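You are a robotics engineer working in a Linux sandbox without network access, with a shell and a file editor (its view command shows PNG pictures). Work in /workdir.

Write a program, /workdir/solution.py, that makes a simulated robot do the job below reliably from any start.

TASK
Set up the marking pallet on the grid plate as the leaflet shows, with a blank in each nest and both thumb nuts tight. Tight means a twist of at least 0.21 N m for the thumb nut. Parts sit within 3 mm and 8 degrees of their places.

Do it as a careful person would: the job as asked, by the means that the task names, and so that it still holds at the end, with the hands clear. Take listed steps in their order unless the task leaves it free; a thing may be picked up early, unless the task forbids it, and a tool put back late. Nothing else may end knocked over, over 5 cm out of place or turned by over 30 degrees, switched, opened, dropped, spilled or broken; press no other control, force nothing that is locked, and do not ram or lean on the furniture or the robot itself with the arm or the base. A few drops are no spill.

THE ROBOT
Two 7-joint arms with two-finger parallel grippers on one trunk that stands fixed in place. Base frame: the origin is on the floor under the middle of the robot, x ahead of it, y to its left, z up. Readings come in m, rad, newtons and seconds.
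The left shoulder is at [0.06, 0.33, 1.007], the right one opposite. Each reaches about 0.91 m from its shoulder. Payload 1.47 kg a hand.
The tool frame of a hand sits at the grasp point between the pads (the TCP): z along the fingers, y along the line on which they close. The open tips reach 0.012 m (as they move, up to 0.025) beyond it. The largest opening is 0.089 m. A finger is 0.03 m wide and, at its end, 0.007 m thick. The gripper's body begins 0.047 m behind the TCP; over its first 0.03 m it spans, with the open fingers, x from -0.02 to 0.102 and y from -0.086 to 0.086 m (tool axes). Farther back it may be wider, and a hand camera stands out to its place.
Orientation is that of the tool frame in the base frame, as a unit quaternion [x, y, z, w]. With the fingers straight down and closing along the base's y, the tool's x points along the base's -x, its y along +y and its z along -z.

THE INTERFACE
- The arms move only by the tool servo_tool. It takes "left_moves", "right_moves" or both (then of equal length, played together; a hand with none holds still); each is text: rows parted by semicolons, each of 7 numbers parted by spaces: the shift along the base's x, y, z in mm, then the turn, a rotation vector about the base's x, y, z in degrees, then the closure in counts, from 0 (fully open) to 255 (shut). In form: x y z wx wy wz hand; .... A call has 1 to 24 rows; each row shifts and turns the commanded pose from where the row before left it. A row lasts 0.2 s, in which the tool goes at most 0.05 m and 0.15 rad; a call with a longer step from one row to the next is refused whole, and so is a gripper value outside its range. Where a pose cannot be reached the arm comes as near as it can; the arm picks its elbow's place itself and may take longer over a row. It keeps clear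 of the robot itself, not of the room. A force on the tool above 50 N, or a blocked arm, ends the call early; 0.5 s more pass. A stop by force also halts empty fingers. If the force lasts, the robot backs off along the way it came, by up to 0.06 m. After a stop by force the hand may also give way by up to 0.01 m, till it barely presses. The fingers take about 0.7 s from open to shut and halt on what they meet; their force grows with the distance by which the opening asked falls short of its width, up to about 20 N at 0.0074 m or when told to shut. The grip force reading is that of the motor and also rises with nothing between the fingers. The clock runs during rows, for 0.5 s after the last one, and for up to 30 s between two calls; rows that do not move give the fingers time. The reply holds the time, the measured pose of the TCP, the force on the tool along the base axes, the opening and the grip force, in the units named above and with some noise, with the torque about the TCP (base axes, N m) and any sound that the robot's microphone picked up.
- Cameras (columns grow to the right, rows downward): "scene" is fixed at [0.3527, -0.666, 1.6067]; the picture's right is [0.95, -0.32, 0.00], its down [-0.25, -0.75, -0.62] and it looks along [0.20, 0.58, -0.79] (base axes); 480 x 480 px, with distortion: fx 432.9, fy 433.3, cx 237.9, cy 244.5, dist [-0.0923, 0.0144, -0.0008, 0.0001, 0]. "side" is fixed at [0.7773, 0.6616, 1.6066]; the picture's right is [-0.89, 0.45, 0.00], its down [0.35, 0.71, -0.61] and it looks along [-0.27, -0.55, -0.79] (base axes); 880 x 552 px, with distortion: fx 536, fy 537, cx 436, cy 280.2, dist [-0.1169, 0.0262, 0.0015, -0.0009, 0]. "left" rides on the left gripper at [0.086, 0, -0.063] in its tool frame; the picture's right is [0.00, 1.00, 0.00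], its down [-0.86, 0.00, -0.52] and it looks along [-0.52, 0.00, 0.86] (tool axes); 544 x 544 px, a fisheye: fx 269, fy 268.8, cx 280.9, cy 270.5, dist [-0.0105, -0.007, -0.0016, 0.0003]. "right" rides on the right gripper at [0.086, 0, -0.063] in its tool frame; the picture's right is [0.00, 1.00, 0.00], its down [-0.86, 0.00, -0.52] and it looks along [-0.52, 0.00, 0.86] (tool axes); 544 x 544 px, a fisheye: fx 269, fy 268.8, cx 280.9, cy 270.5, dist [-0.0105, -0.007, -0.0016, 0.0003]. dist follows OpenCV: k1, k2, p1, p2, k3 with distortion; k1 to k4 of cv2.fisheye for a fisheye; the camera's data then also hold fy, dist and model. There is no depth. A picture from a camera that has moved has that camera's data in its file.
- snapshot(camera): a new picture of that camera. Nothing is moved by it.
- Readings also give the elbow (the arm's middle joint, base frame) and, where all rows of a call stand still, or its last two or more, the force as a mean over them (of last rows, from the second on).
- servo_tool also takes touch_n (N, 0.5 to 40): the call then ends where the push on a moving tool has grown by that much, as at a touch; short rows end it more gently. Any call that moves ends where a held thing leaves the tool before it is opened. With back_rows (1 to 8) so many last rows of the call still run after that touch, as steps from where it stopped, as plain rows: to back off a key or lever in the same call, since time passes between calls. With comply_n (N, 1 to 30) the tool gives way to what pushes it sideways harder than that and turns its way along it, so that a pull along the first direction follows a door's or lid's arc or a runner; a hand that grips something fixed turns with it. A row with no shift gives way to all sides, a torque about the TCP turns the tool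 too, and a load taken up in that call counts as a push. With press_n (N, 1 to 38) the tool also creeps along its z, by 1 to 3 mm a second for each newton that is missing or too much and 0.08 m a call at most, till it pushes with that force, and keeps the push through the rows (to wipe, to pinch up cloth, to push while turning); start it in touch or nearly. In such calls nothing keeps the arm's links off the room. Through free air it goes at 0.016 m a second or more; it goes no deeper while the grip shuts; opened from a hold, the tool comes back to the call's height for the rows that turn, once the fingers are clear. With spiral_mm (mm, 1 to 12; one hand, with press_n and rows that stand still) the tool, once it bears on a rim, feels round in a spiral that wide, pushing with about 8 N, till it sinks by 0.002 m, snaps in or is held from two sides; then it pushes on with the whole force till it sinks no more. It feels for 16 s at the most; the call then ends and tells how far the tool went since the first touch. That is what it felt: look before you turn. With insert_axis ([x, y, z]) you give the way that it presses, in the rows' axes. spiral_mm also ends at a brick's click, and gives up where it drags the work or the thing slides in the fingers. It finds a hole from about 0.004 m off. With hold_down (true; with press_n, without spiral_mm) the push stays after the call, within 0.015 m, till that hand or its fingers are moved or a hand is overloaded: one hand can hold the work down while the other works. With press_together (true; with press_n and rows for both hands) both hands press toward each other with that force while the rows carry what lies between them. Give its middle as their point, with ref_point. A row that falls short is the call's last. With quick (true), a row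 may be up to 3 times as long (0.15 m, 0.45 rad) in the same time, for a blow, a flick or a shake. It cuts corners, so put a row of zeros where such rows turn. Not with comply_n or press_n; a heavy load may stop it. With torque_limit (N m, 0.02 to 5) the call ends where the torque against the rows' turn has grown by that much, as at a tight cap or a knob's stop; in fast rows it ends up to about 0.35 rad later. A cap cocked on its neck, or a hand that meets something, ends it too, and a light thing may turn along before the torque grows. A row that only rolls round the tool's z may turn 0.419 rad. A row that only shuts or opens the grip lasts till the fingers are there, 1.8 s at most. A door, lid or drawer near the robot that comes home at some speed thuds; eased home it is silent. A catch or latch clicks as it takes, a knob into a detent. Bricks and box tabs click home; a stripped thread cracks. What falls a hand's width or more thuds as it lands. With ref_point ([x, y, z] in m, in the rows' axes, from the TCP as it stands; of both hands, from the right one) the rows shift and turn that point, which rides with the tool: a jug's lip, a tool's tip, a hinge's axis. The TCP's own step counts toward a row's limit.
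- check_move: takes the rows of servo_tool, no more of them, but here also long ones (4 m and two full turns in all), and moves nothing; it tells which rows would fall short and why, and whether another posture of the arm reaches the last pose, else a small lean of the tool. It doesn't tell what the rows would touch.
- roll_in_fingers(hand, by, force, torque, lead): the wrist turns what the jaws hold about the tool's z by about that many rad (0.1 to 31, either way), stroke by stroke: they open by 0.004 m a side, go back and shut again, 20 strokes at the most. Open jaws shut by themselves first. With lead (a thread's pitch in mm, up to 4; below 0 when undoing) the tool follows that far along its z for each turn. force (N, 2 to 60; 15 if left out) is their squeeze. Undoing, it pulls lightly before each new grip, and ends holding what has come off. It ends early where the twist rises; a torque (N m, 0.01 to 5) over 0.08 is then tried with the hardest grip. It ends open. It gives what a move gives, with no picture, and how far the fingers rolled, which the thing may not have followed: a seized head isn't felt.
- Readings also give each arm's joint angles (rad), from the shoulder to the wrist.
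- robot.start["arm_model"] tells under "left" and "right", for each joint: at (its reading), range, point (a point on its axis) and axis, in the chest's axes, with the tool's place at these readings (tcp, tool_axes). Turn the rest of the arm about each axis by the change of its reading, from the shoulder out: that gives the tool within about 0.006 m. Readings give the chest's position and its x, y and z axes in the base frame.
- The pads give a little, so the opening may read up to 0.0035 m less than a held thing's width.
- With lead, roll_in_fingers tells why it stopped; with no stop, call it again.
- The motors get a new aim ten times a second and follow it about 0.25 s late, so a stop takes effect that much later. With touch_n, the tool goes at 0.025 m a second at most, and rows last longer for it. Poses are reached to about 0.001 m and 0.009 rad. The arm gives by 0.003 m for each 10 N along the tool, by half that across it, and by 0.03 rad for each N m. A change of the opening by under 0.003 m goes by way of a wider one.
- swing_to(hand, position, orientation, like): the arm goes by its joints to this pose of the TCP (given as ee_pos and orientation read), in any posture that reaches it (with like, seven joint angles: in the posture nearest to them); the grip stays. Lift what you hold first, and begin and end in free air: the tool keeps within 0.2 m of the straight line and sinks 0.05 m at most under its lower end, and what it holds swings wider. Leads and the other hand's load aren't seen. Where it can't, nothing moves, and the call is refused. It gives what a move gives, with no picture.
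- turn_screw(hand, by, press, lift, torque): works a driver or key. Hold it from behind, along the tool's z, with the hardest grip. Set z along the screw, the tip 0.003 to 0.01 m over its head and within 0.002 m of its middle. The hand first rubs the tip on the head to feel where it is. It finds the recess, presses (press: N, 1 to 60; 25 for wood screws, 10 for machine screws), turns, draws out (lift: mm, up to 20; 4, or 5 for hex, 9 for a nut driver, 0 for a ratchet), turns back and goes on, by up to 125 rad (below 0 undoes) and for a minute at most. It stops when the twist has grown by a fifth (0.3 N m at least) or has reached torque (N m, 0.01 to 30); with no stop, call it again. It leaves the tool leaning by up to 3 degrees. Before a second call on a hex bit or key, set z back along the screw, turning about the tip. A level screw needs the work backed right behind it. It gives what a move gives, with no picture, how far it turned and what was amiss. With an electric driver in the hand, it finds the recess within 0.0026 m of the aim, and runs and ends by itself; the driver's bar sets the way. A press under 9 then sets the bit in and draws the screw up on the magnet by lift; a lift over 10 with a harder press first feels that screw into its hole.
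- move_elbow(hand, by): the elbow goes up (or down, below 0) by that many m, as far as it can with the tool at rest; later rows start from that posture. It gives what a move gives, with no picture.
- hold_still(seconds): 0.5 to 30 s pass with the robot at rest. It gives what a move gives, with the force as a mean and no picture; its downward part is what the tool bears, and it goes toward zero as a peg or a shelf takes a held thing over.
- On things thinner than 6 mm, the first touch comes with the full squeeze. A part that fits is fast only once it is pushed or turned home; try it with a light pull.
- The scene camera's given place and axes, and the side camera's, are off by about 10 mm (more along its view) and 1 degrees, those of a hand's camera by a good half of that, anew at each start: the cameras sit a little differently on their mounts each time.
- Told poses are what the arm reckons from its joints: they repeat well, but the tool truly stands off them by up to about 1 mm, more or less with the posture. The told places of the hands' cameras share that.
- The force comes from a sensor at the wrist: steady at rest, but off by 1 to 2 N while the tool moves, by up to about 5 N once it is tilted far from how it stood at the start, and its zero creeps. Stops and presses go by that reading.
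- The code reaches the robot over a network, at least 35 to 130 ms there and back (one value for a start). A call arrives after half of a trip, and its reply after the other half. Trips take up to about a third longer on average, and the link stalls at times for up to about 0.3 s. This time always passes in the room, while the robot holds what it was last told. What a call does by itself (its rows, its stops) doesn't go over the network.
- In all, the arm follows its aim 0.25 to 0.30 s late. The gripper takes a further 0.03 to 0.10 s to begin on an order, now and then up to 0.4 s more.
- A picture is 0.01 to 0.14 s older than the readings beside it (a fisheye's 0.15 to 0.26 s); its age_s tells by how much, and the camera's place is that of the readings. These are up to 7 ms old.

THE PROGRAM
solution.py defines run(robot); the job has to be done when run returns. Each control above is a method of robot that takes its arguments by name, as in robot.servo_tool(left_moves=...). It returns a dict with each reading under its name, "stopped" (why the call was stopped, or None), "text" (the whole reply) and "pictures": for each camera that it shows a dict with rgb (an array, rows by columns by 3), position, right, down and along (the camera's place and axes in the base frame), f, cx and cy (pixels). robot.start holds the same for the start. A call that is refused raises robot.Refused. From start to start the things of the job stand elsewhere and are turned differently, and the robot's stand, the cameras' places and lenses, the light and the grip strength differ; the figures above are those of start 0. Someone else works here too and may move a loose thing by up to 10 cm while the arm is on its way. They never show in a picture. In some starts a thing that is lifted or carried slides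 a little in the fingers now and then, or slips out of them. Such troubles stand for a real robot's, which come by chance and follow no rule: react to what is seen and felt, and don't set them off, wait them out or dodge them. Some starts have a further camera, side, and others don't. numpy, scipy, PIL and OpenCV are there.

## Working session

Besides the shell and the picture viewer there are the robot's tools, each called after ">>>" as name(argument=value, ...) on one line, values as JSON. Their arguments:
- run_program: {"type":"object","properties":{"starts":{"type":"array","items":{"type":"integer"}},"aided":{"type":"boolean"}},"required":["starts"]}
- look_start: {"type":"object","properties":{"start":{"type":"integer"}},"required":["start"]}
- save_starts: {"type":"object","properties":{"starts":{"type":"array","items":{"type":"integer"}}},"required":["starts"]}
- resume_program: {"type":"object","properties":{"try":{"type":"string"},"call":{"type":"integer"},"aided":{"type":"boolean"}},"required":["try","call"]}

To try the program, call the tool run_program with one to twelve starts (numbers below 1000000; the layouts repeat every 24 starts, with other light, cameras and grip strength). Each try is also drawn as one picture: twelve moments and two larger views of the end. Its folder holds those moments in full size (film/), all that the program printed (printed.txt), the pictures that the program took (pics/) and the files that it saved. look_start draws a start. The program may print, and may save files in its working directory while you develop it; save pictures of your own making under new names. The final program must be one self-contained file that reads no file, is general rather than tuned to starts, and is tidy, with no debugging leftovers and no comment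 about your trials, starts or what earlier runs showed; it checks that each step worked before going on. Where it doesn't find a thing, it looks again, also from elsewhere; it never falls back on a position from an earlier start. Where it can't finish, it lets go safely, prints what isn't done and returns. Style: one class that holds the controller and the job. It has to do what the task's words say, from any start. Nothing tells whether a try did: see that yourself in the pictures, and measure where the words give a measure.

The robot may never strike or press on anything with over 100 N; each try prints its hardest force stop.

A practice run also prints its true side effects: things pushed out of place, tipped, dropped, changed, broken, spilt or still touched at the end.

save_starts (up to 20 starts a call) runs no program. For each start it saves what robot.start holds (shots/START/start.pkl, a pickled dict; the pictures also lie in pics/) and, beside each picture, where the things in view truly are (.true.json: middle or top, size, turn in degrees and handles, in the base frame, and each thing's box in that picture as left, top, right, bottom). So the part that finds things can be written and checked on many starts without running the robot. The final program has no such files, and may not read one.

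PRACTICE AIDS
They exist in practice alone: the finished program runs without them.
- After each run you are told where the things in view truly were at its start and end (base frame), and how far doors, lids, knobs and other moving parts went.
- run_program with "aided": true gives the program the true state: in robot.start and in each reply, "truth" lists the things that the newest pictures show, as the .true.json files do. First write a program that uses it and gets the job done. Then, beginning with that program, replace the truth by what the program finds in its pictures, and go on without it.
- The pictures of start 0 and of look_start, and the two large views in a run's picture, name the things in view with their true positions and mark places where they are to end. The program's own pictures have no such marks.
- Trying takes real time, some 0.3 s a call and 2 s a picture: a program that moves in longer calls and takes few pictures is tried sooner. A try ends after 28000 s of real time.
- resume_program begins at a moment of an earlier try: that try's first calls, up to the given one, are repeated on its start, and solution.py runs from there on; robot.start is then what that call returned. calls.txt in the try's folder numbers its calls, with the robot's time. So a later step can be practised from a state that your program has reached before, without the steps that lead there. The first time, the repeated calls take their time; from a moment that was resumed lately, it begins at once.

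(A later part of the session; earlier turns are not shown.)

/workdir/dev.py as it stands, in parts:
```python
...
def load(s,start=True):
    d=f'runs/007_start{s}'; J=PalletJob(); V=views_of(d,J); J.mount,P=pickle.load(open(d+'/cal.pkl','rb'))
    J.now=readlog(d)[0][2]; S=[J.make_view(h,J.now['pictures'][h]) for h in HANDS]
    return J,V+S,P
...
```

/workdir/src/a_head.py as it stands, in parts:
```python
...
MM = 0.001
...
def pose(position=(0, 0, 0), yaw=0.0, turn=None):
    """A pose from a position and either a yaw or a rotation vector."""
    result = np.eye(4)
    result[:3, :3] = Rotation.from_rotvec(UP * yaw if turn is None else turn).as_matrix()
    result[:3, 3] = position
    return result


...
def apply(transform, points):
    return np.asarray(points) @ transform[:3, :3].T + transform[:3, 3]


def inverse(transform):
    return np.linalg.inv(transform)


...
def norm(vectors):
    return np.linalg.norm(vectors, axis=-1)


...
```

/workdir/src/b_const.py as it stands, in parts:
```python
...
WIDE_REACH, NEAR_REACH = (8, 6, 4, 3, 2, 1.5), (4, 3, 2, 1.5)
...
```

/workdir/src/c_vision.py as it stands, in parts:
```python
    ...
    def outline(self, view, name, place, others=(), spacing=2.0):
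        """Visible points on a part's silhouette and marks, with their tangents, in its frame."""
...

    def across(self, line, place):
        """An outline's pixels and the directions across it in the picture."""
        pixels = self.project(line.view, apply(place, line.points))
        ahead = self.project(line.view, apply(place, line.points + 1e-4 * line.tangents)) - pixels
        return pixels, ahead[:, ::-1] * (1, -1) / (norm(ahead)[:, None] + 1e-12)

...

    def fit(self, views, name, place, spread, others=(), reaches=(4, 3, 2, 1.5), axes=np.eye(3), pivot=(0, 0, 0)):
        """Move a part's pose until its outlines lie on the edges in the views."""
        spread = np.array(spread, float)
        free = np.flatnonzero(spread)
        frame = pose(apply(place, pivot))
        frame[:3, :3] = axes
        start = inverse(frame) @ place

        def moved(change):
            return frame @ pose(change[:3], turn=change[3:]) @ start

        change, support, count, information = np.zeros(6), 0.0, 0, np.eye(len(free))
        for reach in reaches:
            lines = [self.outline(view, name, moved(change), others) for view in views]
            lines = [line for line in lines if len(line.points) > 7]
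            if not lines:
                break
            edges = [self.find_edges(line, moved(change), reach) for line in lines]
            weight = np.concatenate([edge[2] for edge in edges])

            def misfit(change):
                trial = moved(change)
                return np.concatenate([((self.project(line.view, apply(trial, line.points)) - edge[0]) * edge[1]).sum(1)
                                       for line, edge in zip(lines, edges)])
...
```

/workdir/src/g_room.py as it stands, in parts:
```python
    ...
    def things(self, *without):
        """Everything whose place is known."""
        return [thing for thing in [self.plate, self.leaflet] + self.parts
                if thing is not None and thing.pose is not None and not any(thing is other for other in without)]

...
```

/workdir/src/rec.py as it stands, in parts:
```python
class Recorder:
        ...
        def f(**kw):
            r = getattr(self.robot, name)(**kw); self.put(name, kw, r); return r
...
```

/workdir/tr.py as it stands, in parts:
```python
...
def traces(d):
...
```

```bash
cd /workdir && cat src/g_s_plan* src/h_motion*
```

```text
    # ------------------------------------------------------------------ choosing grips

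    def outward(self, hand, position):
        """The direction from the hand's shoulder to a place."""
        offset = np.asarray(position)[..., :2] - self.shoulder[hand][:2]
        return np.arctan2(offset[..., 1], offset[..., 0])

    def stretch(self, hand, tool):
        """How far from the shoulder the wrist has to be for a pose of the tool."""
        fingers = tool[..., :3, 2]
        offset = tool[..., :3, 3] - WRIST_BACK * fingers - self.shoulder[hand]
        along = (offset * fingers).sum(-1)
        return np.hypot(along, norm(offset - along[..., None] * fingers) - WRIST_ASIDE)

    def stance(self, hand, tool):
        """A tool pose as distance, bearing and height from the shoulder, twist and tilt."""
        bearing = self.outward(hand, tool[..., :3, 3])
        yaw = np.arctan2(tool[..., 0, 1], -tool[..., 1, 1])
        return np.array([norm(tool[..., :2, 3] - self.shoulder[hand][:2]), bearing, tool[..., 2, 3],
                         wrap(yaw - bearing), np.arctan2(tool[..., 2, 0], -tool[..., 2, 2])])

    def from_stance(self, hand, stance):
        distance, bearing, height, twist, tilt = stance
        position = self.shoulder[hand][:2] + distance * np.array([np.cos(bearing), np.sin(bearing)])
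        return tool_pose([*position, height], bearing + twist, tilt)

    def effort(self, hand, tools, steepest=66):
        """How awkward poses of the tool are for the arm; infinite where it can't take them."""
        twist, tilt = self.stance(hand, tools)[3:]
        stretch = self.stretch(hand, tools)
        wrist = norm(tools[..., :2, 3] - WRIST_BACK * tools[..., :2, 2] - self.shoulder[hand][:2])
        cost = (np.abs(tilt) + 0.5 * (tilt / (30 * DEG)) ** 2 + 0.5 * (twist / (120 * DEG)) ** 4
                + (np.maximum(stretch - 0.59, 0) / 0.04) ** 2 + (np.maximum(0.32 - wrist, 0) / 0.08) ** 2)
        possible = ((np.abs(tools[..., 2, 1]) < 0.15) & (tilt > -38 * DEG) & (np.abs(tilt) < steepest * DEG)
                    & (np.abs(twist) < 160 * DEG) & (stretch < STRETCH) & (wrist > 0.17))
        for refused in self.refused[hand]:
            possible &= norm(tools[..., :3, :].reshape(*tools.shape[:-2], 12) * NEARNESS - refused[:3].ravel() * NEARNESS) > 1
        return np.where(possible, cost, np.inf)

    @staticmethod
    def likenesses(name):
        """The poses in which a part looks the same, relative to one of them."""
        shape = KINDS[name]
        turns = [pose(yaw=yaw) for yaw in np.arange(0, 2 * np.pi - 1e-6, shape.period or 15 * DEG)]
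        flips = [np.eye(4), pose(UP * shape.height, turn=(np.pi, 0, 0))][:1 + shape.two_sided]
        return np.array([turn @ flip for flip in flips for turn in turns])

    def grips(self, part):
        """The ways to hold a part as it lies: its pose in the tool frame, the width and a cost."""
        shape, found = KINDS[part.kind], []
        middle, heights = apply(part.pose, shape.middle), apply(part.pose, shape.corners)[:, 2]
        for direction, width, half, low, high in shape.grips:
            frame = part.pose @ pose(yaw=direction * DEG)
            if abs(frame[2, 0]) > 0.2:
                continue
            face = apply(frame, MM * np.mgrid[0:1, -half:half + 0.1:max(half / 20, 1), low:high + 0.1].reshape(3, -1).T)
            tip = self.tip_length(width * MM)
            unsteady = 4.0 if shape.period and not half else 0.0
            for side, tilt in product((90, -90), TILTS):
                tool = tool_pose((0, 0, 0), np.arctan2(frame[1, 0], frame[0, 0]) + side * DEG, tilt * DEG)
                level = np.cross(UP, tool[:3, 1])
                span = np.abs((face - middle) @ level).max() * 0.6 + 0.010
                for rise, offset in product(np.arange(0.003, np.ptp(heights) - 0.004, 0.002), np.linspace(-span, span, 7)):
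                    end = np.array([*(middle + offset * level)[:2], heights.min() + rise + 0.0155 * abs(tool[2, 0])])
                    local = (face - end) @ tool[:3, :3]
                    depth = np.minimum(0.0145 - np.abs(local[:, 0]), np.minimum(-local[:, 2], 0.036 + local[:, 2]))
                    if depth.max() < 0.004:
                        continue
                    held = face[depth > 0]
                    spread, lever = norm(held.std(0)), norm((held.mean(0) - middle)[:2])
                    if spread > 2 * MM:
                        tool[:3, 3] = end - tip * tool[:3, 2]
                        cost = 3 * MM / spread + 2 * MM / depth.max() + (lever / 0.025) ** 2 + 5 * abs(offset) + unsteady
                        found.append((inverse(tool) @ part.pose, width * MM, cost))
        return Record(**dict(zip(("held", "width", "cost"), map(np.array, zip(*found)))))

    def choose(self, hand, grips, ends, room):
        """The cheapest grip, with one of the part's poses and a gap for the fingers at each end of a move."""
        tools = [end.poses @ inverse(grips.held)[:, None] for end in ends]
        efforts = [end.costs + np.max([self.effort(hand, shift @ tool, end.steepest) for shift in end.shifts], 0)
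                   for end, tool in zip(ends, tools)]
        costs, gaps = [effort.copy() for effort in efforts], {}
        for (cost, tool), width in product(zip(costs, tools), np.unique(grips.width)):
            chosen = np.isfinite(cost) & (grips.width == width)[:, None]
            tips = self.hand_shape(width + 4 * MM).tips
            cost[chosen] += self.crowding(room, tips @ tool[chosen][:, :3, :3].transpose(0, 2, 1) + tool[chosen][:, None, :3, 3])
        totals = grips.cost + sum(cost.min(1) for cost in costs)
        while np.isfinite(totals.min()) and len(gaps) < 6000:
            grip = totals.argmin()
            picks = [(end, grip, cost[grip].argmin()) for end, cost in enumerate(costs)]
            if all(pick in gaps for pick in picks):
                return Record(hand=hand, held=grips.held[grip], width=grips.width[grip], cost=totals[grip],
                              ends=[Record(tool=tools[end][grip, way], pose=ends[end].poses[way], gap=gaps[end, grip, way])
                                    for end, _, way in picks])
            for end, _, way in (pick for pick in picks if pick not in gaps):
                shut, *opened = (self.crowding(room + ends[end].itself * (gap > 0),
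                                               apply(tools[end][grip, way], self.hand_shape(grips.width[grip] + gap).points))
                                 for gap in (0, *ends[end].gaps))
                opened = np.maximum(opened, shut) + 0.4 * np.arange(len(opened))
                gaps[end, grip, way] = ends[end].gaps[opened.argmin()]
                costs[end][grip, way] = efforts[end][grip, way] + opened.min()
            totals[grip] = grips.cost[grip] + sum(cost[grip].min() for cost in costs)
        return None

    def end(self, part, poses, costs=0.0, gaps=RELEASE_GAPS, itself=(), steepest=66):
        """One end of a move: a part's possible poses there, their costs and what the hand needs round them."""
        return Record(poses=np.reshape(poses, (-1, 4, 4)), costs=np.array(costs), gaps=gaps, itself=list(itself),
                      steepest=steepest, shifts=[np.eye(4), pose(UP * self.hover(part))])

    def pick_end(self, part, skews=(0,)):
        """The poses in which to take a part; with a skew, the closing fingers swing it round on the bench."""
        poses, costs = [], []
        for skew, pivot, turn in product(skews, (0, -0.03, 0.03), self.likenesses(part.kind)):
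            if skew or not pivot:
                poses.append(part.pose @ pose((0, pivot, 0), skew * DEG) @ pose((0, -pivot, 0)) @ turn)
                costs.append(abs(skew) / 15)
        return self.end(part, poses, costs, (0.036,) if any(skews) else PICK_GAPS, [(self.height_map([part]) + MM, np.inf)])

    def seat_end(self, part, steepest=66):
        """The poses of a part in its seat; for a nut, the hand must also be able to turn there."""
        seat = self.plate.pose @ part.seat
        end = self.end(part, seat @ self.likenesses(part.kind), steepest=steepest)
        if part.kind == "nut":
            end.shifts += [seat @ pose(yaw=swing) @ inverse(seat) for swing in (-0.5, 0.5)]
        return end

    def bench_end(self, part, near, attitudes):
        """Places to set a part down in between; a lying part should point its foot away from the arm."""
        poses, costs = [], []
        flips = [turn for turn in self.likenesses(part.kind) if turn[0, 0] > 0.999]
        for (spot, cost), attitude, flip in product(self.free_spots(part, near), attitudes, flips):
            for yaw in np.arange(0, 2 * np.pi, 30 * DEG):
                poses.append(self.resting(part.kind, attitude @ flip, spot, yaw, BENCH))
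                away = spot - self.shoulder[self.finisher(part)][:2]
                costs.append(cost + 2 * poses[-1][:2, 2] @ away / norm(away))
        return self.end(part, poses, costs)

    @staticmethod
    def hover(part):
        """How far above its place a part is looked at, before it is picked up and before it is put in."""
        return max(0.045, part.travel + 0.015)

    def plan(self, part):
        """The best next move for a part: straight to its seat, or else by way of the bench."""
        grips, room, start = self.grips(part), self.room(part), self.pick_end(part)
        upright, lying = KINDS[part.kind].attitudes[:1], KINDS[part.kind].attitudes[1:2]
        steepest = 5 if part.kind == "nut" else 37
        options = [(start, None, steepest), (start, upright, None), (start, None, 66), (start, lying, None)]
        if part.staged:
            options.insert(1, options.pop(2))
        if "nest" in part.kind:
            options.insert(3, (self.pick_end(part, SKEWS), upright, None))
        for start, stage, steepest in options:
            end = self.bench_end(part, part.pose[:3, 3], stage) if stage else self.seat_end(part, steepest)
            moves = [self.choose(hand, grips, [start, end], room) for hand in HANDS if len(end.poses)]
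            if any(moves):
                move = min(filter(None, moves), key=lambda move: move.cost + 0.3 * (move.hand != self.busy))
                move.stage = stage
                return move
        return None

    # ------------------------------------------------------------------ moving

    def call(self, control, **arguments):
        """Use a control, keep its readings and notice when the load has left the fingers."""
        reply = getattr(self.robot, control)(**arguments)
        if "left_ee_pos" in reply:
            self.now = reply
            load = self.load
            if load and reply[load.hand + "_opening"] < load.width - GRIP_TOLERANCE:
                self.load = None
                self.lose(load.part, (self.tool(load.hand) @ load.held)[:3, 3])
                raise RuntimeError("it slipped out of the fingers")
        return reply

    def tool(self, hand):
        return pose(self.now[hand + "_ee_pos"], turn=Rotation.from_quat(self.now[hand + "_orientation"]).as_rotvec())

    def upward_force(self, hand):
        return self.now.get(hand + "_mean force", self.now[hand + "_wrist_force"])[2]

    def snapshot(self, hand):
        return self.make_view(hand, self.call("snapshot", camera=hand)["pictures"][hand])

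    def rows(self, hand, path, step, turn):
        """The rows that lead the tool through some poses in steps no longer than these."""
        rows, last = [], self.tool(hand)
        for goal in path:
            shift = goal[:3, 3] - last[:3, 3]
            rotation = Rotation.from_matrix(goal[:3, :3] @ last[:3, :3].T).as_rotvec()
            count = int(np.ceil(max(norm(shift) / step, norm(rotation) / turn, 1)))
            rows += [np.r_[shift / MM, rotation / DEG] / count] * count
            last = goal
        return rows

    def send(self, control, hand, rows, **options):
        text = "; ".join(" ".join(f"{value:.3f}" for value in row) + f" {self.closure[hand]}" for row in rows)
        return self.call(control, **{hand + "_moves": text}, **options)

    def follow(self, hand, path, step=0.045, turn=0.145, still=0, **options):
        """Lead the tool through some poses and rest for some rows; gives the reason if it was stopped."""
        rows = self.rows(hand, path, step, turn) + [np.zeros(6)] * still
        for first in range(0, len(rows), MOST_ROWS):
            stopped = self.send("servo_tool", hand, rows[first:first + MOST_ROWS], **options)["stopped"]
            if stopped:
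                return stopped
        return None

    def set_opening(self, hand, opening):
        """Choose the opening that the next rows ask for."""
        self.closure[hand] = int(np.clip(round(255 * (1 - opening / FULL_OPENING)), 0, 255))

    def move_fingers(self, hand, opening):
        self.set_opening(hand, opening)
        self.follow(hand, [], still=2)
        return self.now[hand + "_opening"]

    def rise(self, hand, height):
        self.follow(hand, [pose(UP * height) @ self.tool(hand)], step=0.016, still=1)

    def route(self, hand, goal):
        """The lowest way round the shoulder on which the hand and its load pass over everything."""
        opening = max(self.now[hand + "_opening"], FULL_OPENING * (1 - self.closure[hand] / 255))
        points = self.hand_shape(opening).points
        if self.load and self.load.hand == hand:
            bodies = KINDS[self.load.part.kind].solids
            points = np.vstack([points] + [apply(self.load.held, skin(body, 8 * MM)) for body in bodies])
        top = self.widened(np.maximum(self.height_map(self.things()), self.clutter), TRAVEL_ASIDE) + TRAVEL_ABOVE
        start = self.tool(hand)
        first, last = self.stance(hand, start), self.stance(hand, goal)
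        change, routes = last - first, []
        for inward in (0, 0.05, 0.1, 0.16):
            length = norm(goal[:3, 3] - start[:3, 3]) + 2.5 * inward
            shares = np.linspace(0, 1, int(max(length / 0.034, np.hypot(change[1] + change[3], change[4]) / 0.135)) + 2)
            stances = first + shares[:, None] * change
            stances[:, 0] -= inward * np.sin(np.pi * shares)
            swept = np.array([apply(self.from_stance(hand, stance), points) for stance in stances])
            lifts = np.maximum((top[self.cells(swept)] - swept[..., 2]).max(1), 0)
            apart = np.abs(np.arange(len(lifts)) - np.arange(len(lifts))[:, None])
            lifts = (lifts - 0.02 * np.maximum(apart - 1, 0)).max(1)
            stances[:, 2] += lifts
            for stance in stances:
                stance[0] -= 1.1 * max(0.0, self.stretch(hand, self.from_stance(hand, stance)) - STRETCH)
            routes.append((lifts.max() + 0.4 * inward, stances))
        stances = min(routes, key=lambda route: route[0])[1]
        return [self.from_stance(hand, stance) for stance in stances] + [goal]

    def reachable(self, hand, path, beyond):
        stops = path[::-1][::len(path) // (MOST_ROWS - 4) + 1][::-1] + list(beyond)
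        verdict = self.send("check_move", hand, self.rows(hand, stops, 4.0, np.pi))["text"]
        if "fall short" in verdict: self.note("  check:", verdict)  # dev
        return "fall short" not in verdict

    def travel(self, hand, goal, beyond=()):
        """Take the hand to a pose from which it can go on to those beyond; the other hand waits aside."""
        if self.busy not in (None, hand):
            self.park(self.busy)
        self.busy = hand
        path = self.route(hand, goal)
        if not self.reachable(hand, path, beyond):
            self.unwind(hand)
            path = self.route(hand, goal)
            if not self.reachable(hand, path, beyond):
                self.refused[hand].append(goal)
                raise RuntimeError("the arm can't get there")
        stopped = self.follow(hand, path, still=2)
        if stopped or norm(self.tool(hand)[:3, 3] - goal[:3, 3]) > 5 * MM:
            self.refused[hand].append(goal)
            raise RuntimeError(f"the arm fell short ({stopped})")

    def unwind(self, hand):
        """Bring the arm into its plain posture, high over the bench."""
        goal = self.from_stance(hand, (0.42, 0.0, 1.02, 0.0, 0.0))
        stance = self.stance(hand, self.tool(hand))
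        stance[0], stance[2] = min(stance[0], 0.55), max(stance[2], 0.98)
        self.follow(hand, self.route(hand, self.from_stance(hand, stance)), still=1)
        self.call("swing_to", hand=hand, position=list(goal[:3, 3]), like=PLAIN_POSTURE,
                  orientation=list(Rotation.from_matrix(goal[:3, :3]).as_quat()))

    def park(self, hand):
        self.busy = None
        place = (PARKING[0], SIDE[hand] * PARKING[1], PARKING[2])
        self.travel(hand, tool_pose(place, self.outward(hand, place), 0.0))
        self.busy = None

    def vantage(self, hand, point, twist=0, tilt=0, height=0.1):
        """A cost and a pose, near this twist and tilt in degrees, from which the hand's camera sees a point."""
        room, points, options = self.room(), self.hand_shape(FULL_OPENING).points, []
        for turn, lean, extra in product(range(-120, 121, 20), (0, 15, 30, 45), (0, 0.04, 0.08)):
            tool = tool_pose((0, 0, 0), self.outward(hand, point) + turn * DEG, lean * DEG)
            eye, sight = apply(tool, CAMERA_MOUNT[:3, 3]), tool[:3, :3] @ LINE_OF_SIGHT
            tool[:3, 3] = point - eye + sight * (height + extra + eye[2]) / sight[2]
            cost = 0.5 * self.effort(hand, tool) + ((turn - twist) / 35) ** 2 + ((lean - tilt) / 15) ** 2 + 20 * extra
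            if np.isfinite(cost):
                options.append((cost + 3 * self.crowding(room, apply(tool, points) - 0.015 * UP), tool))
        return min(options, key=lambda option: option[0], default=(np.inf, None))

    def look_at(self, point, twist=0, tilt=0, height=0.1, hands=HANDS):
        """A list of at most one view of a point, taken by the hand that has it easier."""
        options = {hand: self.vantage(hand, np.array(point), twist, tilt, height) for hand in hands}
        hand = min(hands, key=lambda hand: options[hand][0] + 1.5 * (hand != self.busy))
        if not np.isfinite(options[hand][0]):
            return []
        self.set_opening(hand, FULL_OPENING)
        return self.look_from(hand, options[hand][1])

    def look_from(self, hand, tool):
        try:
            self.travel(hand, tool)
        except RuntimeError as trouble:
            print(f"A view was left out: {trouble}.")
            return []
        return [self.snapshot(hand)]
```

```bash
cd /workdir && cat src/i_survey* src/j_work* src/k_nut* src/l_job* src/rec.py x/full.py
```

```text
    # ------------------------------------------------------------------ taking stock

    def survey(self):
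        """Look over the bench, calibrate the cameras on the plate and find the parts."""
        views = [self.make_view(hand, self.robot.start["pictures"][hand]) for hand in HANDS]
        self.leaflet = self.find_leaflet(views)
        for hand in HANDS:
            self.set_opening(hand, 0.0)
            for number, (x, y, z, tilt) in enumerate(SURVEY_POSES[hand]):
                tool = tool_pose((x, y, z), self.outward(hand, (x, y)), tilt * DEG)
                board = [(self.widened(self.height_map([self.leaflet]), 20), 1.0)]
                while self.crowding(board, apply(tool, self.hand_shape(0.0).points)):
                    tool[0, 3] -= 0.02
                views += self.look_from(hand, tool)
                if number == 0:
                    self.leaflet = self.find_leaflet(views)
        self.find_plate(views)
        self.leaflet = self.find_leaflet(views)
        for name in SEARCH_ORDER:
            count = sum(step[0] == name for step in STEPS)
            found = self.search(views, name, self.things(), tries=80 if name == "pin" else 4 + 4 * count)
            self.note(name, [round(part.merit, 2) for part in found[:count + 1]])  # dev
            poses = [part.pose for part in found[:count] if part.merit > KINDS[name].merit]
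            self.parts += [Record(kind=name, pose=place, last=None, seat=None, seated=False, staged=False)
                           for place in poses + [None] * (count - len(poses))]
        self.map_clutter(views)

    def find_plate(self, views):
        """Find the plate, view it from several sides with each camera, and tell its front from its back."""
        sightings = []

        def add(new_views):
            for view in new_views:
                found = self.spot_plate(view)
                if found:
                    sightings.append((view, inverse(self.camera(view)) @ found.pose))
            return new_views

        add(views)
        for x, y in product((0.6, 0.45, 0.75), (0.05, -0.15, 0.25)):
            if not sightings:
                views += add(self.look_at((x, y, PLATE_TOP)))
        if not sightings:
            raise RuntimeError("the plate was not found")
        self.plate = Record(kind="plate", pose=self.calibrate(sightings))
        for hand in HANDS[::-1]:
            for twist, tilt in ((100, 0), (0, 0), (0, 30), (-100, 0)):
                views += add(self.look_at(self.plate.pose[:3, 3], twist * SIDE[hand], tilt, hands=[hand]))
        self.plate.pose = self.calibrate(sightings)
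        evidence = self.stripe_evidence(views, self.plate.pose)
        for y in (-0.14, 0.14):
            if abs(evidence) < 1.5:
                views += self.look_at(apply(self.plate.pose, (0, y, 0)), height=0.08)
                evidence = self.stripe_evidence(views, self.plate.pose)
        self.plate.pose = self.plate.pose @ pose(yaw=np.pi * (evidence < 0))
        self.note("plate", self.plate.pose[:3, 3] / MM, round(yaw_of(self.plate.pose) / DEG, 1), "sightings", len(sightings), "stripe", round(evidence, 1), "mounts", [(inverse(CAMERA_MOUNT) @ m)[:3, 3] / MM for m in self.mount.values()])  # dev

    # ------------------------------------------------------------------ keeping track

    @staticmethod
    def lose(part, near):
        part.pose, part.last, part.seated = None, np.array(near), False

    def neighbours(self, part, place):
        """The known things that may hide some of a part at a pose."""
        return [thing for thing in self.things(part) if self.apart(thing, place[:3, 3]) < 0.1 + KINDS[part.kind].radius]

    def relocate(self, part, view):
        """Fit a loose part anew in a view; False if it isn't about where it was."""
        others = self.neighbours(part, part.pose)
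        found = max((self.refine([view], part.kind, part.pose, others, reaches=reaches) for reaches in (WIDE_REACH, NEAR_REACH)),
                    key=lambda found: found.merit)
        self.note("  see", part.kind, (found.pose - part.pose)[:2, 3] / MM, round(wrap(yaw_of(found.pose) - yaw_of(part.pose)) / DEG, 1), "merit", round(found.merit, 2), view=view, kind=part.kind, place=found.pose)  # dev
        if found.merit > KINDS[part.kind].merit:
            part.pose = found.pose
        return found.merit > KINDS[part.kind].merit

    def relocate_plate(self, view, others):
        """Fit the plate anew in a view, and with it all that sits on it; gives its pose as that view has it."""
        found = self.fit([view], "plate", self.plate.pose, [2 * MM, 2 * MM, MM, 0, 0, 0.01], others, WIDE_REACH[1:])
        self.note("  plate", found.change[[0, 1, 2, 5]] / MM, "support", round(found.support, 2), found.count, view=view, kind="plate", place=found.pose)  # dev
        if found.support < 0.35:
            raise RuntimeError("the plate is not where it was")
        self.plate.pose = pose([*found.pose[:2, 3], PLATE_TOP], yaw_of(found.pose))
        for part in self.parts:
            if part.seated:
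                part.pose = self.plate.pose @ part.seat
        return found.pose

    def seems_seated(self, part, views):
        """Whether the views show a part in its seat."""
        seat = self.plate.pose @ part.seat
        others, turns = self.neighbours(part, seat), 0.02 * bool(KINDS[part.kind].period)
        found = self.fit(views, part.kind, seat, [1.5 * MM, 1.5 * MM, 0, 0, 0, turns], others, NEAR_REACH)
        merit = self.likeness(views, part.kind, found.pose, others)[0]
        self.note("  seat", part.kind, found.change[[0, 1, 5]] / MM, "support", round(found.support, 2), found.count, "merit", round(merit, 2), view=views[-1], kind=part.kind, place=found.pose)  # dev
        return merit > 0.6 * KINDS[part.kind].merit and norm(found.change[:2]) < 2.8 * MM and abs(found.change[5]) < 6 * DEG

    def candidates(self, part, views, spot, rejected):
        """Where some views may show a missing part near a spot, however it lies, best first."""
        area, others = np.repeat(spot[:2], 2) + 0.16 * np.array([-1, 1, -1, 1]), self.things()
        floors = [BENCH, PLATE_TOP] + [PLATE_TOP + 0.014] * any("nest" in other.kind and other.seated for other in self.parts)
        found = [guess for floor in floors
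                 for guess in self.search(views, part.kind, others, area, floor, True, 30 if part.kind == "pin" else 5)]
        found = [guess for guess in found if guess.merit > 0.7 * KINDS[part.kind].merit
                 and all(self.apart(other, apply(guess.pose, KINDS[part.kind].middle)) > 2 * MM for other in others + rejected)]
        return sorted(found, key=lambda guess: -guess.merit)

    def find_again(self, part):
        """Look for a missing part, first where it was last and then ever farther from there."""
        near = self.plate.pose[:3, 3] if part.last is None else part.last
        spots = sorted(((x, y) for x in np.arange(0.32, 0.9, 0.18) for y in np.arange(-0.45, 0.6, 0.2)),
                       key=lambda spot: norm(spot - near[:2]))
        rejected = []
        for spot in [near[:2]] + spots:
            views = self.look_at((*spot, BENCH), -40, height=0.13) + self.look_at((*spot, BENCH), 40, height=0.13)
            if views and norm(spot - apply(self.plate.pose, part.seat[:3, 3])[:2]) < 0.06 and self.seems_seated(part, views):
                return self.record_seated(part)
            for guess in self.candidates(part, views, np.array(spot), rejected)[:2]:
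                middle, others = apply(guess.pose, KINDS[part.kind].middle), self.neighbours(part, guess.pose)
                close = self.look_at(middle, height=0.07)
                found = self.refine(close + self.best_views(views, middle, others), part.kind, guess.pose, others, reaches=WIDE_REACH[1:])
                self.note("  candidate", middle / MM, "up", found.pose[2, 2].round(2), round(guess.merit, 2), round(found.merit, 2), view=(close + views)[0], kind=part.kind, place=found.pose)  # dev
                if found.merit > KINDS[part.kind].merit:
                    part.pose, part.staged = found.pose, False
                    return None
                rejected.append(guess)
        raise LookupError("it was not found")

    def record_seated(self, part):
        part.pose, part.seated = self.plate.pose @ part.seat, True

    # ------------------------------------------------------------------ handling one part

    def pick(self, part):
        """Hover over a part, look at it, grip it and lift it; it stays if the look calls for a new plan."""
        move = self.plan(part)
        if move is None:
            raise LookupError("no arm can grip it")
        hand, end, hover = move.hand, move.ends[0], self.hover(part)
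        self.note("PICK", part.kind, hand, "tilt/twist", self.stance(hand, end.tool)[:2:-1] / DEG, "cost", round(move.cost, 1), "gap", end.gap, "stage" * bool(move.stage), "at", part.pose[:3, 3] / MM)  # dev
        self.set_opening(hand, move.width + end.gap)
        self.travel(hand, pose(UP * hover) @ end.tool, [end.tool])
        view, expected = self.snapshot(hand), part.pose
        if not self.relocate(part, view):
            self.lose(part, expected[:3, 3])
            raise RuntimeError("it is not where it was")
        tool = part.pose @ inverse(expected) @ end.tool
        if norm((tool - end.tool)[:3, 3]) > 6 * MM:
            return
        felt = self.follow(hand, [pose(UP * (hover - 0.004)) @ tool, tool], step=0.005, still=2, touch_n=7)
        if felt and self.tool(hand)[2, 3] > tool[2, 3] + 2 * MM:
            self.rise(hand, hover)
            self.refused[hand].append(pose(UP * hover) @ end.tool)
            raise RuntimeError("the fingers met something on the way down")
        if norm((self.tool(hand) - tool)[:3, 3]) > MM:
            self.follow(hand, [tool], still=2)
        opening, miss = self.move_fingers(hand, 0.0), (inverse(self.tool(hand)) @ tool)[:3, 3]
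        self.note("  shut", round(opening / MM, 1), "miss", miss / MM, "grip", self.now[hand + "_grip_force"])  # dev
        if not -GRIP_TOLERANCE < opening - move.width < 2 * MM:
            self.move_fingers(hand, max(opening, move.width) + end.gap)
            self.rise(hand, hover)
            self.lose(part, expected[:3, 3])
            raise RuntimeError("the fingers did not close on it")
        self.load = Record(part=part, hand=hand, held=pose(miss * (1, 0, 1)) @ move.held, width=move.width,
                           stage=move.stage, misses=0)
        part.pose = None
        self.rise(hand, hover)

    def carry(self, end):
        """Bring the load over the best of an end's poses; gives that choice, or None."""
        load = self.load
        grip = Record(held=load.held[None], width=np.array([load.width]), cost=np.zeros(1))
        move = self.choose(load.hand, grip, [end], self.room()) if len(end.poses) else None
        if move is None:
            return None
        self.travel(load.hand, pose(UP * self.hover(load.part)) @ move.ends[0].tool, [move.ends[0].tool])
        return move.ends[0]

    def let_go(self, gap):
        load, self.load = self.load, None
        self.move_fingers(load.hand, load.width + gap)
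        self.rise(load.hand, self.hover(load.part) + 0.005)

    def set_down(self):
        """Put the load on a free spot of the bench, to be gripped anew."""
        load, part = self.load, self.load.part
        near, attitudes = self.tool(load.hand)[:3, 3], KINDS[part.kind].attitudes
        end = self.carry(self.bench_end(part, near, load.stage or attitudes[:1])) or self.carry(self.bench_end(part, near, attitudes))
        if end is None:
            raise LookupError("there is no place to set it down")
        self.follow(load.hand, [pose(UP * 0.02) @ end.tool], still=1)
        self.follow(load.hand, [pose(UP * -0.005) @ end.tool], step=0.003, touch_n=3)
        self.note("  down", end.pose[:3, 3] / MM, (self.tool(load.hand) - end.tool)[:3, 3] / MM)  # dev
        part.pose, part.staged = end.pose, True
        self.let_go(end.gap)

    def inspect_load(self, view):
        """The load's pose in the tool frame as the camera has it, or None if it has slid in the fingers."""
        load, shape = self.load, KINDS[self.load.part.kind]
        place, turns = view.tool @ load.held, 0.01 * bool(shape.period)
        found = self.fit([view], load.part.kind, place, [2 * MM, MM, 0, 0, 0.03, turns], reaches=WIDE_REACH[1:],
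                         axes=view.tool[:3, :3], pivot=inverse(load.held)[:3, 3])
        self.note("  held", found.change[[0, 1, 4, 5]] / MM, "doubt", found.doubt[[0, 1, 4, 5]] / MM, "support", round(found.support, 2), found.count, "merit", round(self.likeness([view], load.part.kind, found.pose)[0], 2), view=view, kind=load.part.kind, place=found.pose, nominal=place)  # dev
        if abs(found.change[0]) > 2 * MM or abs(found.change[4]) > 5 * DEG:
            return None
        return pose((0, np.clip(found.change[1], -MM, MM), 0), np.clip(found.change[5], -0.015, 0.015)) @ load.held

    def aim(self, view, seat):
        """The tool's pose that has the load in its seat, by one view of both; None if the load has slid."""
        load = self.load
        held = self.inspect_load(view)
        others = [part for part in self.things(self.plate)] + [Record(kind=load.part.kind, pose=view.tool @ load.held)]
        goal = self.relocate_plate(view, others) @ seat
        for nest in self.parts:
            if nest.seated and nest.kind == load.part.kind.replace("blank", "nest") != load.part.kind:
                found = self.fit([view], nest.kind, goal @ inverse(seat) @ nest.seat, [0.5 * MM, 0.5 * MM, 0, 0, 0, 0.01],
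                                 [other for other in others if other is not nest], NEAR_REACH[1:])
                self.note("  nest", found.change[[0, 1, 5]] / MM, "support", round(found.support, 2), found.count, view=view, kind=nest.kind, place=found.pose)  # dev
                goal = found.pose @ inverse(nest.seat) @ seat
        return None if held is None else goal @ inverse(held)

    def press_home(self, hand, goal, depth):
        """Lower the load by feel until it bears on its seat; False if it stays on a rim."""
        self.follow(hand, [pose(UP * (depth + 0.003)) @ goal, pose(UP * -0.004) @ goal], step=0.004, touch_n=6)
        spirals = 1
        for _ in range(8):
            before = self.tool(hand)[2, 3]
            self.follow(hand, [], still=4, press_n=PRESS, insert_axis=[0, 0, -1])
            left, bearing = self.tool(hand)[2, 3] - goal[2, 3], self.upward_force(hand) > 0.5 * PRESS
            self.note("  press", round((before - goal[2, 3]) / MM, 1), (self.tool(hand) - goal)[:3, 3] / MM, "F", np.array(self.now[hand + "_wrist_force"]))  # dev
            if left < SEAT_TOLERANCE and (bearing or left < -SEAT_TOLERANCE):
                return True
            if bearing and before - self.tool(hand)[2, 3] < MM:
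                if not spirals:
                    break
                spirals -= 1
                self.follow(hand, [], still=4, press_n=PRESS, insert_axis=[0, 0, -1], spiral_mm=2.5)
                self.note("  spiral", (self.tool(hand) - goal)[:3, 3] / MM, self.now["text"].split("\n")[-1][:200], self.now["stopped"])  # dev
        return False

    def put_in(self):
        """Bring the load to its seat, put it in and look whether it sits there."""
        load, part, hand = self.load, self.load.part, self.load.hand
        end = self.carry(self.seat_end(part))
        if end:
            seat = inverse(self.plate.pose) @ end.pose
            self.note("PUT", part.kind, "tilt/twist", self.stance(hand, end.tool)[:2:-1] / DEG, "gap", end.gap, "joints", np.array(self.now[hand + "_joint angles"]))  # dev
            goal = self.aim(self.snapshot(hand), seat)
        if not end or goal is None:
            load.stage = KINDS[part.kind].attitudes[:1]
            raise RuntimeError("it has to be gripped anew")
        self.follow(hand, [pose(UP * (part.travel + 0.006)) @ goal], step=0.02, still=2)
        if not (self.screw_on(goal) if part.kind == "nut" else self.press_home(hand, goal, part.travel)):
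            self.rise(hand, max(goal[2, 3] + self.hover(part) - self.tool(hand)[2, 3], 0.015))
            load.misses += 1
            if load.misses > 1:
                load.stage = KINDS[part.kind].attitudes[:1]
            raise RuntimeError("it did not go in")
        self.let_go(end.gap)
        if not self.seems_seated(part, [self.snapshot(hand)]):
            self.lose(part, end.pose[:3, 3])
            raise RuntimeError("it is not seen in its seat")
        self.record_seated(part)

    # ------------------------------------------------------------------ the thumb nuts

    def stroke_range(self, hand, tool_at, opening):
        """How far the hand can turn each way round a stud, within reach and clear of everything."""
        room, points, limits = self.room(), self.hand_shape(opening).points, []
        for step in (-0.1, 0.1):
            angle = 0.0
            while (abs(self.stance(hand, tool_at(angle + step, 0))[3]) < 125 * DEG and abs(angle) < 4
                   and self.stretch(hand, tool_at(angle + step, 0)) < STRETCH - 0.003
                   and self.crowding(room, apply(tool_at(angle + step, 0), points)) < 3):
                angle += step
            limits.append(angle)
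        return limits

    def comes_off(self, hand):
        """Whether the nut follows a light pull, as one that is not on the thread does."""
        self.follow(hand, [], still=3)
        start, before = self.tool(hand), self.upward_force(hand)
        self.follow(hand, [pose(UP * 0.003) @ start], step=0.001, still=3)
        pull = before - self.upward_force(hand)
        self.note("  pull", round(pull, 1), (self.tool(hand) - start)[:3, 3] / MM)  # dev
        self.send("servo_tool", hand, [(0, 0, -3, 0, 0, 0)])
        return pull < 1.5

    def screw_on(self, goal):
        """Set the held nut on its stud and turn it, stroke by stroke, until it is tight."""
        load, hand = self.load, self.load.hand
        self.follow(hand, [pose(UP * (NUT_RUN - 0.005)) @ goal], step=0.0015, touch_n=3)
        start, wide = self.tool(hand), load.width + 0.008
        self.note("  touch", (start - goal)[:3, 3] / MM)  # dev
        axis, run = (start @ load.held)[:3, 3], start[2, 3] - goal[2, 3]
        if run > NUT_RUN + 0.003:
            return False
        pace = 0.4 if start[2, 2] < -0.999 else 0.14

        def tool_at(angle, turned):
            return pose(axis - UP * min(0.5 * MM + turned * THREAD_PITCH / (2 * np.pi), run), angle) @ pose(-axis) @ start

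        def turn(first, last, turned, gain, step, **options):
            shares = np.linspace(0, 1, int(abs(last - first) / step) + 2)[1:]
            path = [tool_at(first + share * (last - first), turned + share * gain) for share in shares]
            stopped = self.follow(hand, path, turn=0.419 if pace > 0.15 else 0.149, **options)
            return stopped, last + wrap(yaw_of(self.tool(hand) @ inverse(start)) - last)

        low, high = self.stroke_range(hand, tool_at, wide)
        self.note("  range", low, high)  # dev
        angle, turned, firm, tested = 0.0, 0.0, 0, False
        while turned < MOST_TURNING and high - low > 0.3:
            limit = TIGHT if turned < 0.8 * MOST_TURNING else JUST_TIGHT
            slow = firm or run - turned * THREAD_PITCH / (2 * np.pi) < 0
            last = max(low, angle - 1.2) if slow else low
            stopped, reached = turn(angle, last, turned, angle - last, 0.08 if slow else 0.75 * pace, torque_limit=limit)
            turned += angle - reached
            firm = firm + 1 if stopped and "torque" in stopped else 0
            self.note("  stroke", round(turned, 1), (self.tool(hand) - goal)[:3, 3] / MM, "F", np.array(self.now[hand + "_wrist_force"]), "M", self.now[hand + "_wrist_torque"][2], "o", self.now[hand + "_opening"], (stopped or "")[:70])  # dev
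            if firm >= 2:
                return turned > 0.5 * NUT_RUN / THREAD_PITCH * 2 * np.pi
            if turned > 7 and not tested:
                tested = True
                if self.comes_off(hand):
                    return False
            self.move_fingers(hand, wide)
            angle = turn(reached, min(high, reached + 1.2) if firm or slow else high, turned, 0.0, pace)[1]
            self.move_fingers(hand, 0.0)
        raise LookupError("it did not get tight")

    # ------------------------------------------------------------------ the job

    def install(self, part):
        """Get one part into its seat, from whatever state each attempt leaves it in."""
        for _ in range(MOST_ATTEMPTS):
            try:
                if not self.load and part.pose is None:
                    self.find_again(part)
                if not self.load and not part.seated:
                    self.pick(part)
                if self.load:
                    self.set_down() if self.load.stage else self.put_in()
            except (RuntimeError, self.robot.Refused) as trouble:
                print(f"{part.kind}: {trouble}.")
            if part.seated:
                return
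        raise LookupError("too many attempts failed")

    def withdraw(self):
        """Set down whatever is held and take the hand away."""
        for action in (lambda: self.load and self.set_down(), lambda: self.busy and self.park(self.busy)):
            try:
                action()
            except (RuntimeError, LookupError, self.robot.Refused) as trouble:
                print(f"While withdrawing: {trouble}.")

    def allot_seats(self):
        """Give each of the leaflet's places the nearest part of its kind, and put the parts in that order."""
        spare, self.parts = self.parts, []
        for name, place, depth in STEPS:
            target = apply(self.plate.pose, MM * np.array(place))
            distances = [np.inf if part.kind != name else 9 if part.pose is None else norm(part.pose[:3, 3] - target)
                         for part in spare]
            part = spare.pop(int(np.argmin(distances)))
            part.seat, part.travel = pose(MM * np.array(place)), depth * MM
            self.parts.append(part)

    def run(self):
        try:
            if not self.parts:  # dev
              self.survey()  # dev
              self.allot_seats()  # dev
            #final self.survey()
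            #final self.allot_seats()
            for part in self.parts:
                if part.seated: continue  # dev
                self.checkpoint()  # dev
                self.install(part)
        except (RuntimeError, LookupError, self.robot.Refused) as trouble:
            print(f"Giving up: {trouble}.")
        self.withdraw()
        undone = [part.kind for part in self.parts if not part.seated] if self.parts else ["everything"]
        print("Not done: " + ", ".join(undone) if undone else "The pallet is set up and both thumb nuts are tight.")


class Recorder:
    def __init__(self, robot):
        import pickle, time
        self.robot, self.start, self.Refused = robot, robot.start, robot.Refused
        self.f = open('log.pkl', 'wb'); self.pickle = pickle; self.t0 = time.time(); self.count = -1
        self.put('start', {}, robot.start)
    def put(self, name, kw, r):
        import time
        self.count += 1; r = dict(r); r['pictures'] = {k: {a: (cv2.imencode('.png', b)[1] if a == 'rgb' else b) for a, b in p.items()} for k, p in r.get('pictures', {}).items()}
        self.pickle.dump((name, kw, r, time.time() - self.t0), self.f); self.f.flush()
    def __getattr__(self, name):
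        def f(**kw):
            r = getattr(self.robot, name)(**kw); self.put(name, kw, r); return r
        return f


import pickle, os
np.set_printoptions(suppress=True, precision=1, linewidth=250, legacy="1.25")
def note(self, *words, view=None, **data):
    print(f"{self.now['time_s']:4.0f}", *words, flush=True)
    if view is not None:
        with open("trace.pkl", "ab") as f:
            pickle.dump(dict(data, tag=words[0].strip(), t=self.now["time_s"], tool=view.tool, hand=view.hand, mount=self.mount,
                             things=[(t.kind, t.pose) for t in self.things()]), f)
PalletJob.note = note
STATE = ("mount", "closure", "refused", "busy", "plate", "leaflet", "bench", "parts", "load")
def checkpoint(self):
    self.note("== call", self.robot.count)
    pickle.dump(dict({k: getattr(self, k) for k in STATE}, clutter=self.clutter[::4, ::4]), open(f"state_{self.robot.count}.pkl", "wb"))
PalletJob.checkpoint = checkpoint
def dev_run(robot, state=None, first=None):
    import traceback
    if state:
        fake = dict(pickle.load(open(os.path.dirname(state) + "/log.pkl", "rb"))[2]); fake.update(robot.start); robot.start.update(fake)
    J = PalletJob(Recorder(robot))
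    if state:
        vars(J).update(pickle.load(open(state, "rb"))); J.clutter = J.clutter.repeat(4, 0).repeat(4, 1)
    try:
        if first: first(J)
        else: J.run()
    except Exception: print(traceback.format_exc())
    print("END", J.now["time_s"])


def run(robot):
    dev_run(robot)
```

```bash
cd /workdir && cat dev.py tr.py && ls runs/015_start3 | head -50
```

```text
import sys; sys.path.insert(0,'/workdir')
from geo import readlog, grid, save, truth, glob
import numpy as np, cv2
np.set_printoptions(suppress=True,precision=2,linewidth=170)
def source(parts,init=''):
    r=lambda n:open(f'/workdir/src/{n}.py').read()
    return r('a_head')+r('b_const')+'\nclass PalletJob:\n'+init+''.join(r(p) for p in parts)
INIT='''
    def __init__(self):
        self.mount={h:CAMERA_MOUNT.copy() for h in HANDS}; self.hand_shapes={}
        self.shoulder={h:np.array([0.06,0.33*SIDE[h],1.007]) for h in HANDS}; self.refused={h:[] for h in HANDS}; self.busy=None; self.clutter=np.full(MAP_SIZE,BENCH,np.float32)
'''
exec(source(sorted(f.split('/')[-1][:-3] for f in glob.glob('/workdir/src/[c-g]_*.py')),INIT),globals())
def views_of(d,J):
    V=[]
    for n,kw,r,t in readlog(d):
        if 'left_ee_pos' in r: J.now=r
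        if n=='snapshot' and kw['camera'] in HANDS:
            v=J.make_view(kw['camera'],r['pictures'][kw['camera']]); v.raw=r['pictures'][kw['camera']]; v.t=J.now['time_s']; V.append(v)
    return V
def draw(J,v,items,scale=2,gain=None,crop=None,others=()):
    im=v.image*(gain or 120/np.median(v.image[100:400,100:440]))
    im=cv2.resize(np.clip(im,0,255).astype(np.uint8),None,fx=scale,fy=scale,interpolation=cv2.INTER_CUBIC)
    allp=[]
    for name,T in items:
        l=J.outline(v,name,T,others,spacing=max(1.5,5/scale))
        px=(J.project(v,apply(T,l.points))+0.5)*scale-0.5; allp.append(px)
        for p in px: cv2.circle(im,(int(p[0]*8),int(p[1]*8)),5,(255,0,255),-1,cv2.LINE_AA,3)
    if crop:
        px=np.vstack(allp); c=((px.min(0)+px.max(0))/2) if len(px) else (272*scale,272*scale)
        im=cv2.getRectSubPix(im,(crop,crop),(int(c[0])+.5,int(c[1])+.5))
    return im
def draw_hand(J,v,im,scale):
    for b in J.hand_shape(v.opening).solids:
        C=b.corners; H=ConvexHull(C)
        for a in range(len(C)):
            for c in range(a):
                on=(np.abs(C[[a,c]]@b.planes[:,:3].T+b.planes[:,3])<1e-6).all(0).sum()
                if on>=2:
                    px=(J.project(v,apply(v.tool,np.linspace(C[a],C[c],12)))+.5)*scale-.5
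                    cv2.polylines(im,[(px*8).astype(np.int32)],False,(255,255,0),1,cv2.LINE_AA,3)
import pickle
def load(s,start=True):
    d=f'runs/007_start{s}'; J=PalletJob(); V=views_of(d,J); J.mount,P=pickle.load(open(d+'/cal.pkl','rb'))
    J.now=readlog(d)[0][2]; S=[J.make_view(h,J.now['pictures'][h]) for h in HANDS]
    return J,V+S,P
def show(v,gain=None): return np.clip(v.image*(gain or 120/np.median(v.image[100:400,100:440])),0,255).astype(np.uint8)
NAMES={'locating pin':'pin','camera target':'target','cylinder cap':'round blank','spool cover':'oblong blank','gland blank':'hexagon blank','marking mask':'mask','grid plate':'plate','mask spacer':'spacer'}
def parts_of(s):
    return [Record(kind=NAMES.get(t['name'],t['name']),pose=pose([*t['centre'][:2],0.76 if t['name']=='grid plate' else 0.74],t['yaw']*DEG)) for t in truth(s)]
ALL=(0,1,3,5,7,8,10,11,13,15,19,22)
def world(s):
    J,V,P=load(s); K=[Record(**k) for k in pickle.load(open(f'runs/007_start{s}/known.pkl','rb'))]
    J.plate,J.leaflet,J.parts=K[0],K[1],K[2:]
    if J.stripe_evidence(V,P)<0: J.plate.pose=P@pose(yaw=np.pi)
    return J,V
def mapim(J):
    top=J.height_map(J.things()); c=np.clip((J.clutter-BENCH)/.12,0,1); k=np.clip((top-BENCH)/.06,0,1)
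    im=np.dstack([(c>0)*(.3+.7*c),(k>0)*(.3+.7*k),0*c]); return (im[::-2,::-2]*255).astype(np.uint8)
from dev import *
def traces(d):
    out=[]
    with open(d+'/trace.pkl','rb') as f:
        while True:
            try: out.append(pickle.load(f))
            except Exception: break
    J=PalletJob(); V=views_of(d,J)
    for t in out:
        t['view']=min((v for v in V if v.hand==t['hand']),key=lambda v:np.abs(v.tool-t['tool']).sum()+1e-7*abs(v.t-t['t']))
        t['things']=[Record(kind=k,pose=p) for k,p in t['things']]
    J.mount=out[-1]['mount']
    return J,[Record(**t) for t in out]
if __name__=='__main__':
    ims=[]
    for spec in sys.argv[3:]:
        d,tags,lo,hi=spec.split(':'); J,T=traces(glob.glob(f'runs/{d}')[0])
        for t in T:
            if t.tag in tags.split(',') and float(lo)<=t.t+.5<=float(hi)+1:
                im=draw(J,t.view,[(t.kind,t.place)],float(sys.argv[1]),crop=int(sys.argv[2]) or None,others=[o for o in t.things if o.kind!=t.kind and t.tag!='held'])
                cv2.putText(im,f'{d[4:]} {t.tag} {t.t:.0f}',(3,14),0,.45,(255,255,0),1); ims.append(im)
    save('v/a.png',grid(ims,max(1,min(len(ims),1650//ims[0].shape[1]))))
calls.txt
film
film.png
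log.pkl
pics
printed.txt
solution.py
state_114.pkl
state_130.pkl
state_149.pkl
state_164.pkl
state_182.pkl
state_198.pkl
state_213.pkl
state_231.pkl
state_247.pkl
state_263.pkl
state_278.pkl
state_294.pkl
state_54.pkl
state_68.pkl
state_83.pkl
state_99.pkl
trace.pkl
```

```bash
cd /workdir && python - <<'E'
import re
p='src/c_vision.py'; s=open(p).read()
s=s.replace('''    def across(self, line, place):''','''    def outlines(self, view, name, place, others, riders):
        """The outlines of a part and of the parts seated on it, all in the frame of the first."""
        members = [Record(kind=name, pose=place)] + [Record(kind=rider.kind, pose=place @ rider.seat) for rider in riders]
        for member in members:
            line = self.outline(view, member.kind, member.pose, [*others, *(m for m in members if m is not member)])
            seat = inverse(place) @ member.pose
            line.points, line.tangents = apply(seat, line.points), line.tangents @ seat[:3, :3].T
            if len(line.points) > 7:
                yield line

    def across(self, line, place):''')
s=s.replace('''reaches=(4, 3, 2, 1.5), axes=np.eye(3), pivot=(0, 0, 0)):''','''reaches=NEAR_REACH, axes=np.eye(3), pivot=(0, 0, 0), riders=()):''')
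s=s.replace('''            lines = [self.outline(view, name, moved(change), others) for view in views]
            lines = [line for line in lines if len(line.points) > 7]
''','''            lines = [line for view in views for line in self.outlines(view, name, moved(change), others, riders)]
''')
open(p,'w').write(s)
E
cat > t16.py <<'E'
from tr import *
import time
d=glob.glob('runs/'+sys.argv[1])[0]
J,T=traces(d)
st=pickle.load(open(sorted(glob.glob(d+'/state_*'),key=lambda f:int(f.split('_')[-1][:-4]))[0],'rb'))
P0=st['plate'].pose; seats=[(p.kind,p.seat) for p in st['parts']]
held=None
for t in T:
    if t.tag=='held': held=Record(kind=t.kind,pose=t.place)
    if t.tag not in('plate','seat'): continue
    Pn=t.things[0].pose
    riders=[Record(kind=k,seat=s) for k,s in seats if any(o.kind==k and norm(o.pose[:3,3]-(Pn@s)[:3,3])<0.005 for o in t.things)]
    loose=[o for o in t.things[1:] if not any(o.kind==r.kind and norm(o.pose[:3,3]-(Pn@r.seat)[:3,3])<0.005 for r in riders)]
    others=loose+([held] if t.tag=='plate' else [Record(kind=t.kind,pose=t.place)])
    out=[]
    for reaches,sp in((NEAR_REACH,1.5),(WIDE_REACH,3)):
        t0=time.time(); f=J.fit([t.view],'plate',P0,[sp*MM,sp*MM,MM,0,0,0.01],others,reaches,riders=riders)
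        out+=[f.change[[0,1,2,5]]/MM,round(f.support,2),f.count,round(time.time()-t0,1),'|']
    print(f'{t.t:4.0f}',t.tag,held.kind,len(riders),*out,(t.place-P0)[:3,3]/MM if t.tag=='plate' else '')
E
python t16.py 015_start3
```

```text
Traceback (most recent call last):
  File "/workdir/t16.py", line 19, in <module>
    print(f'{t.t:4.0f}',t.tag,held.kind,len(riders),*out,(t.place-P0)[:3,3]/MM if t.tag=='plate' else '')
                              ^^^^^^^^^
AttributeError: 'NoneType' object has no attribute 'kind'
```

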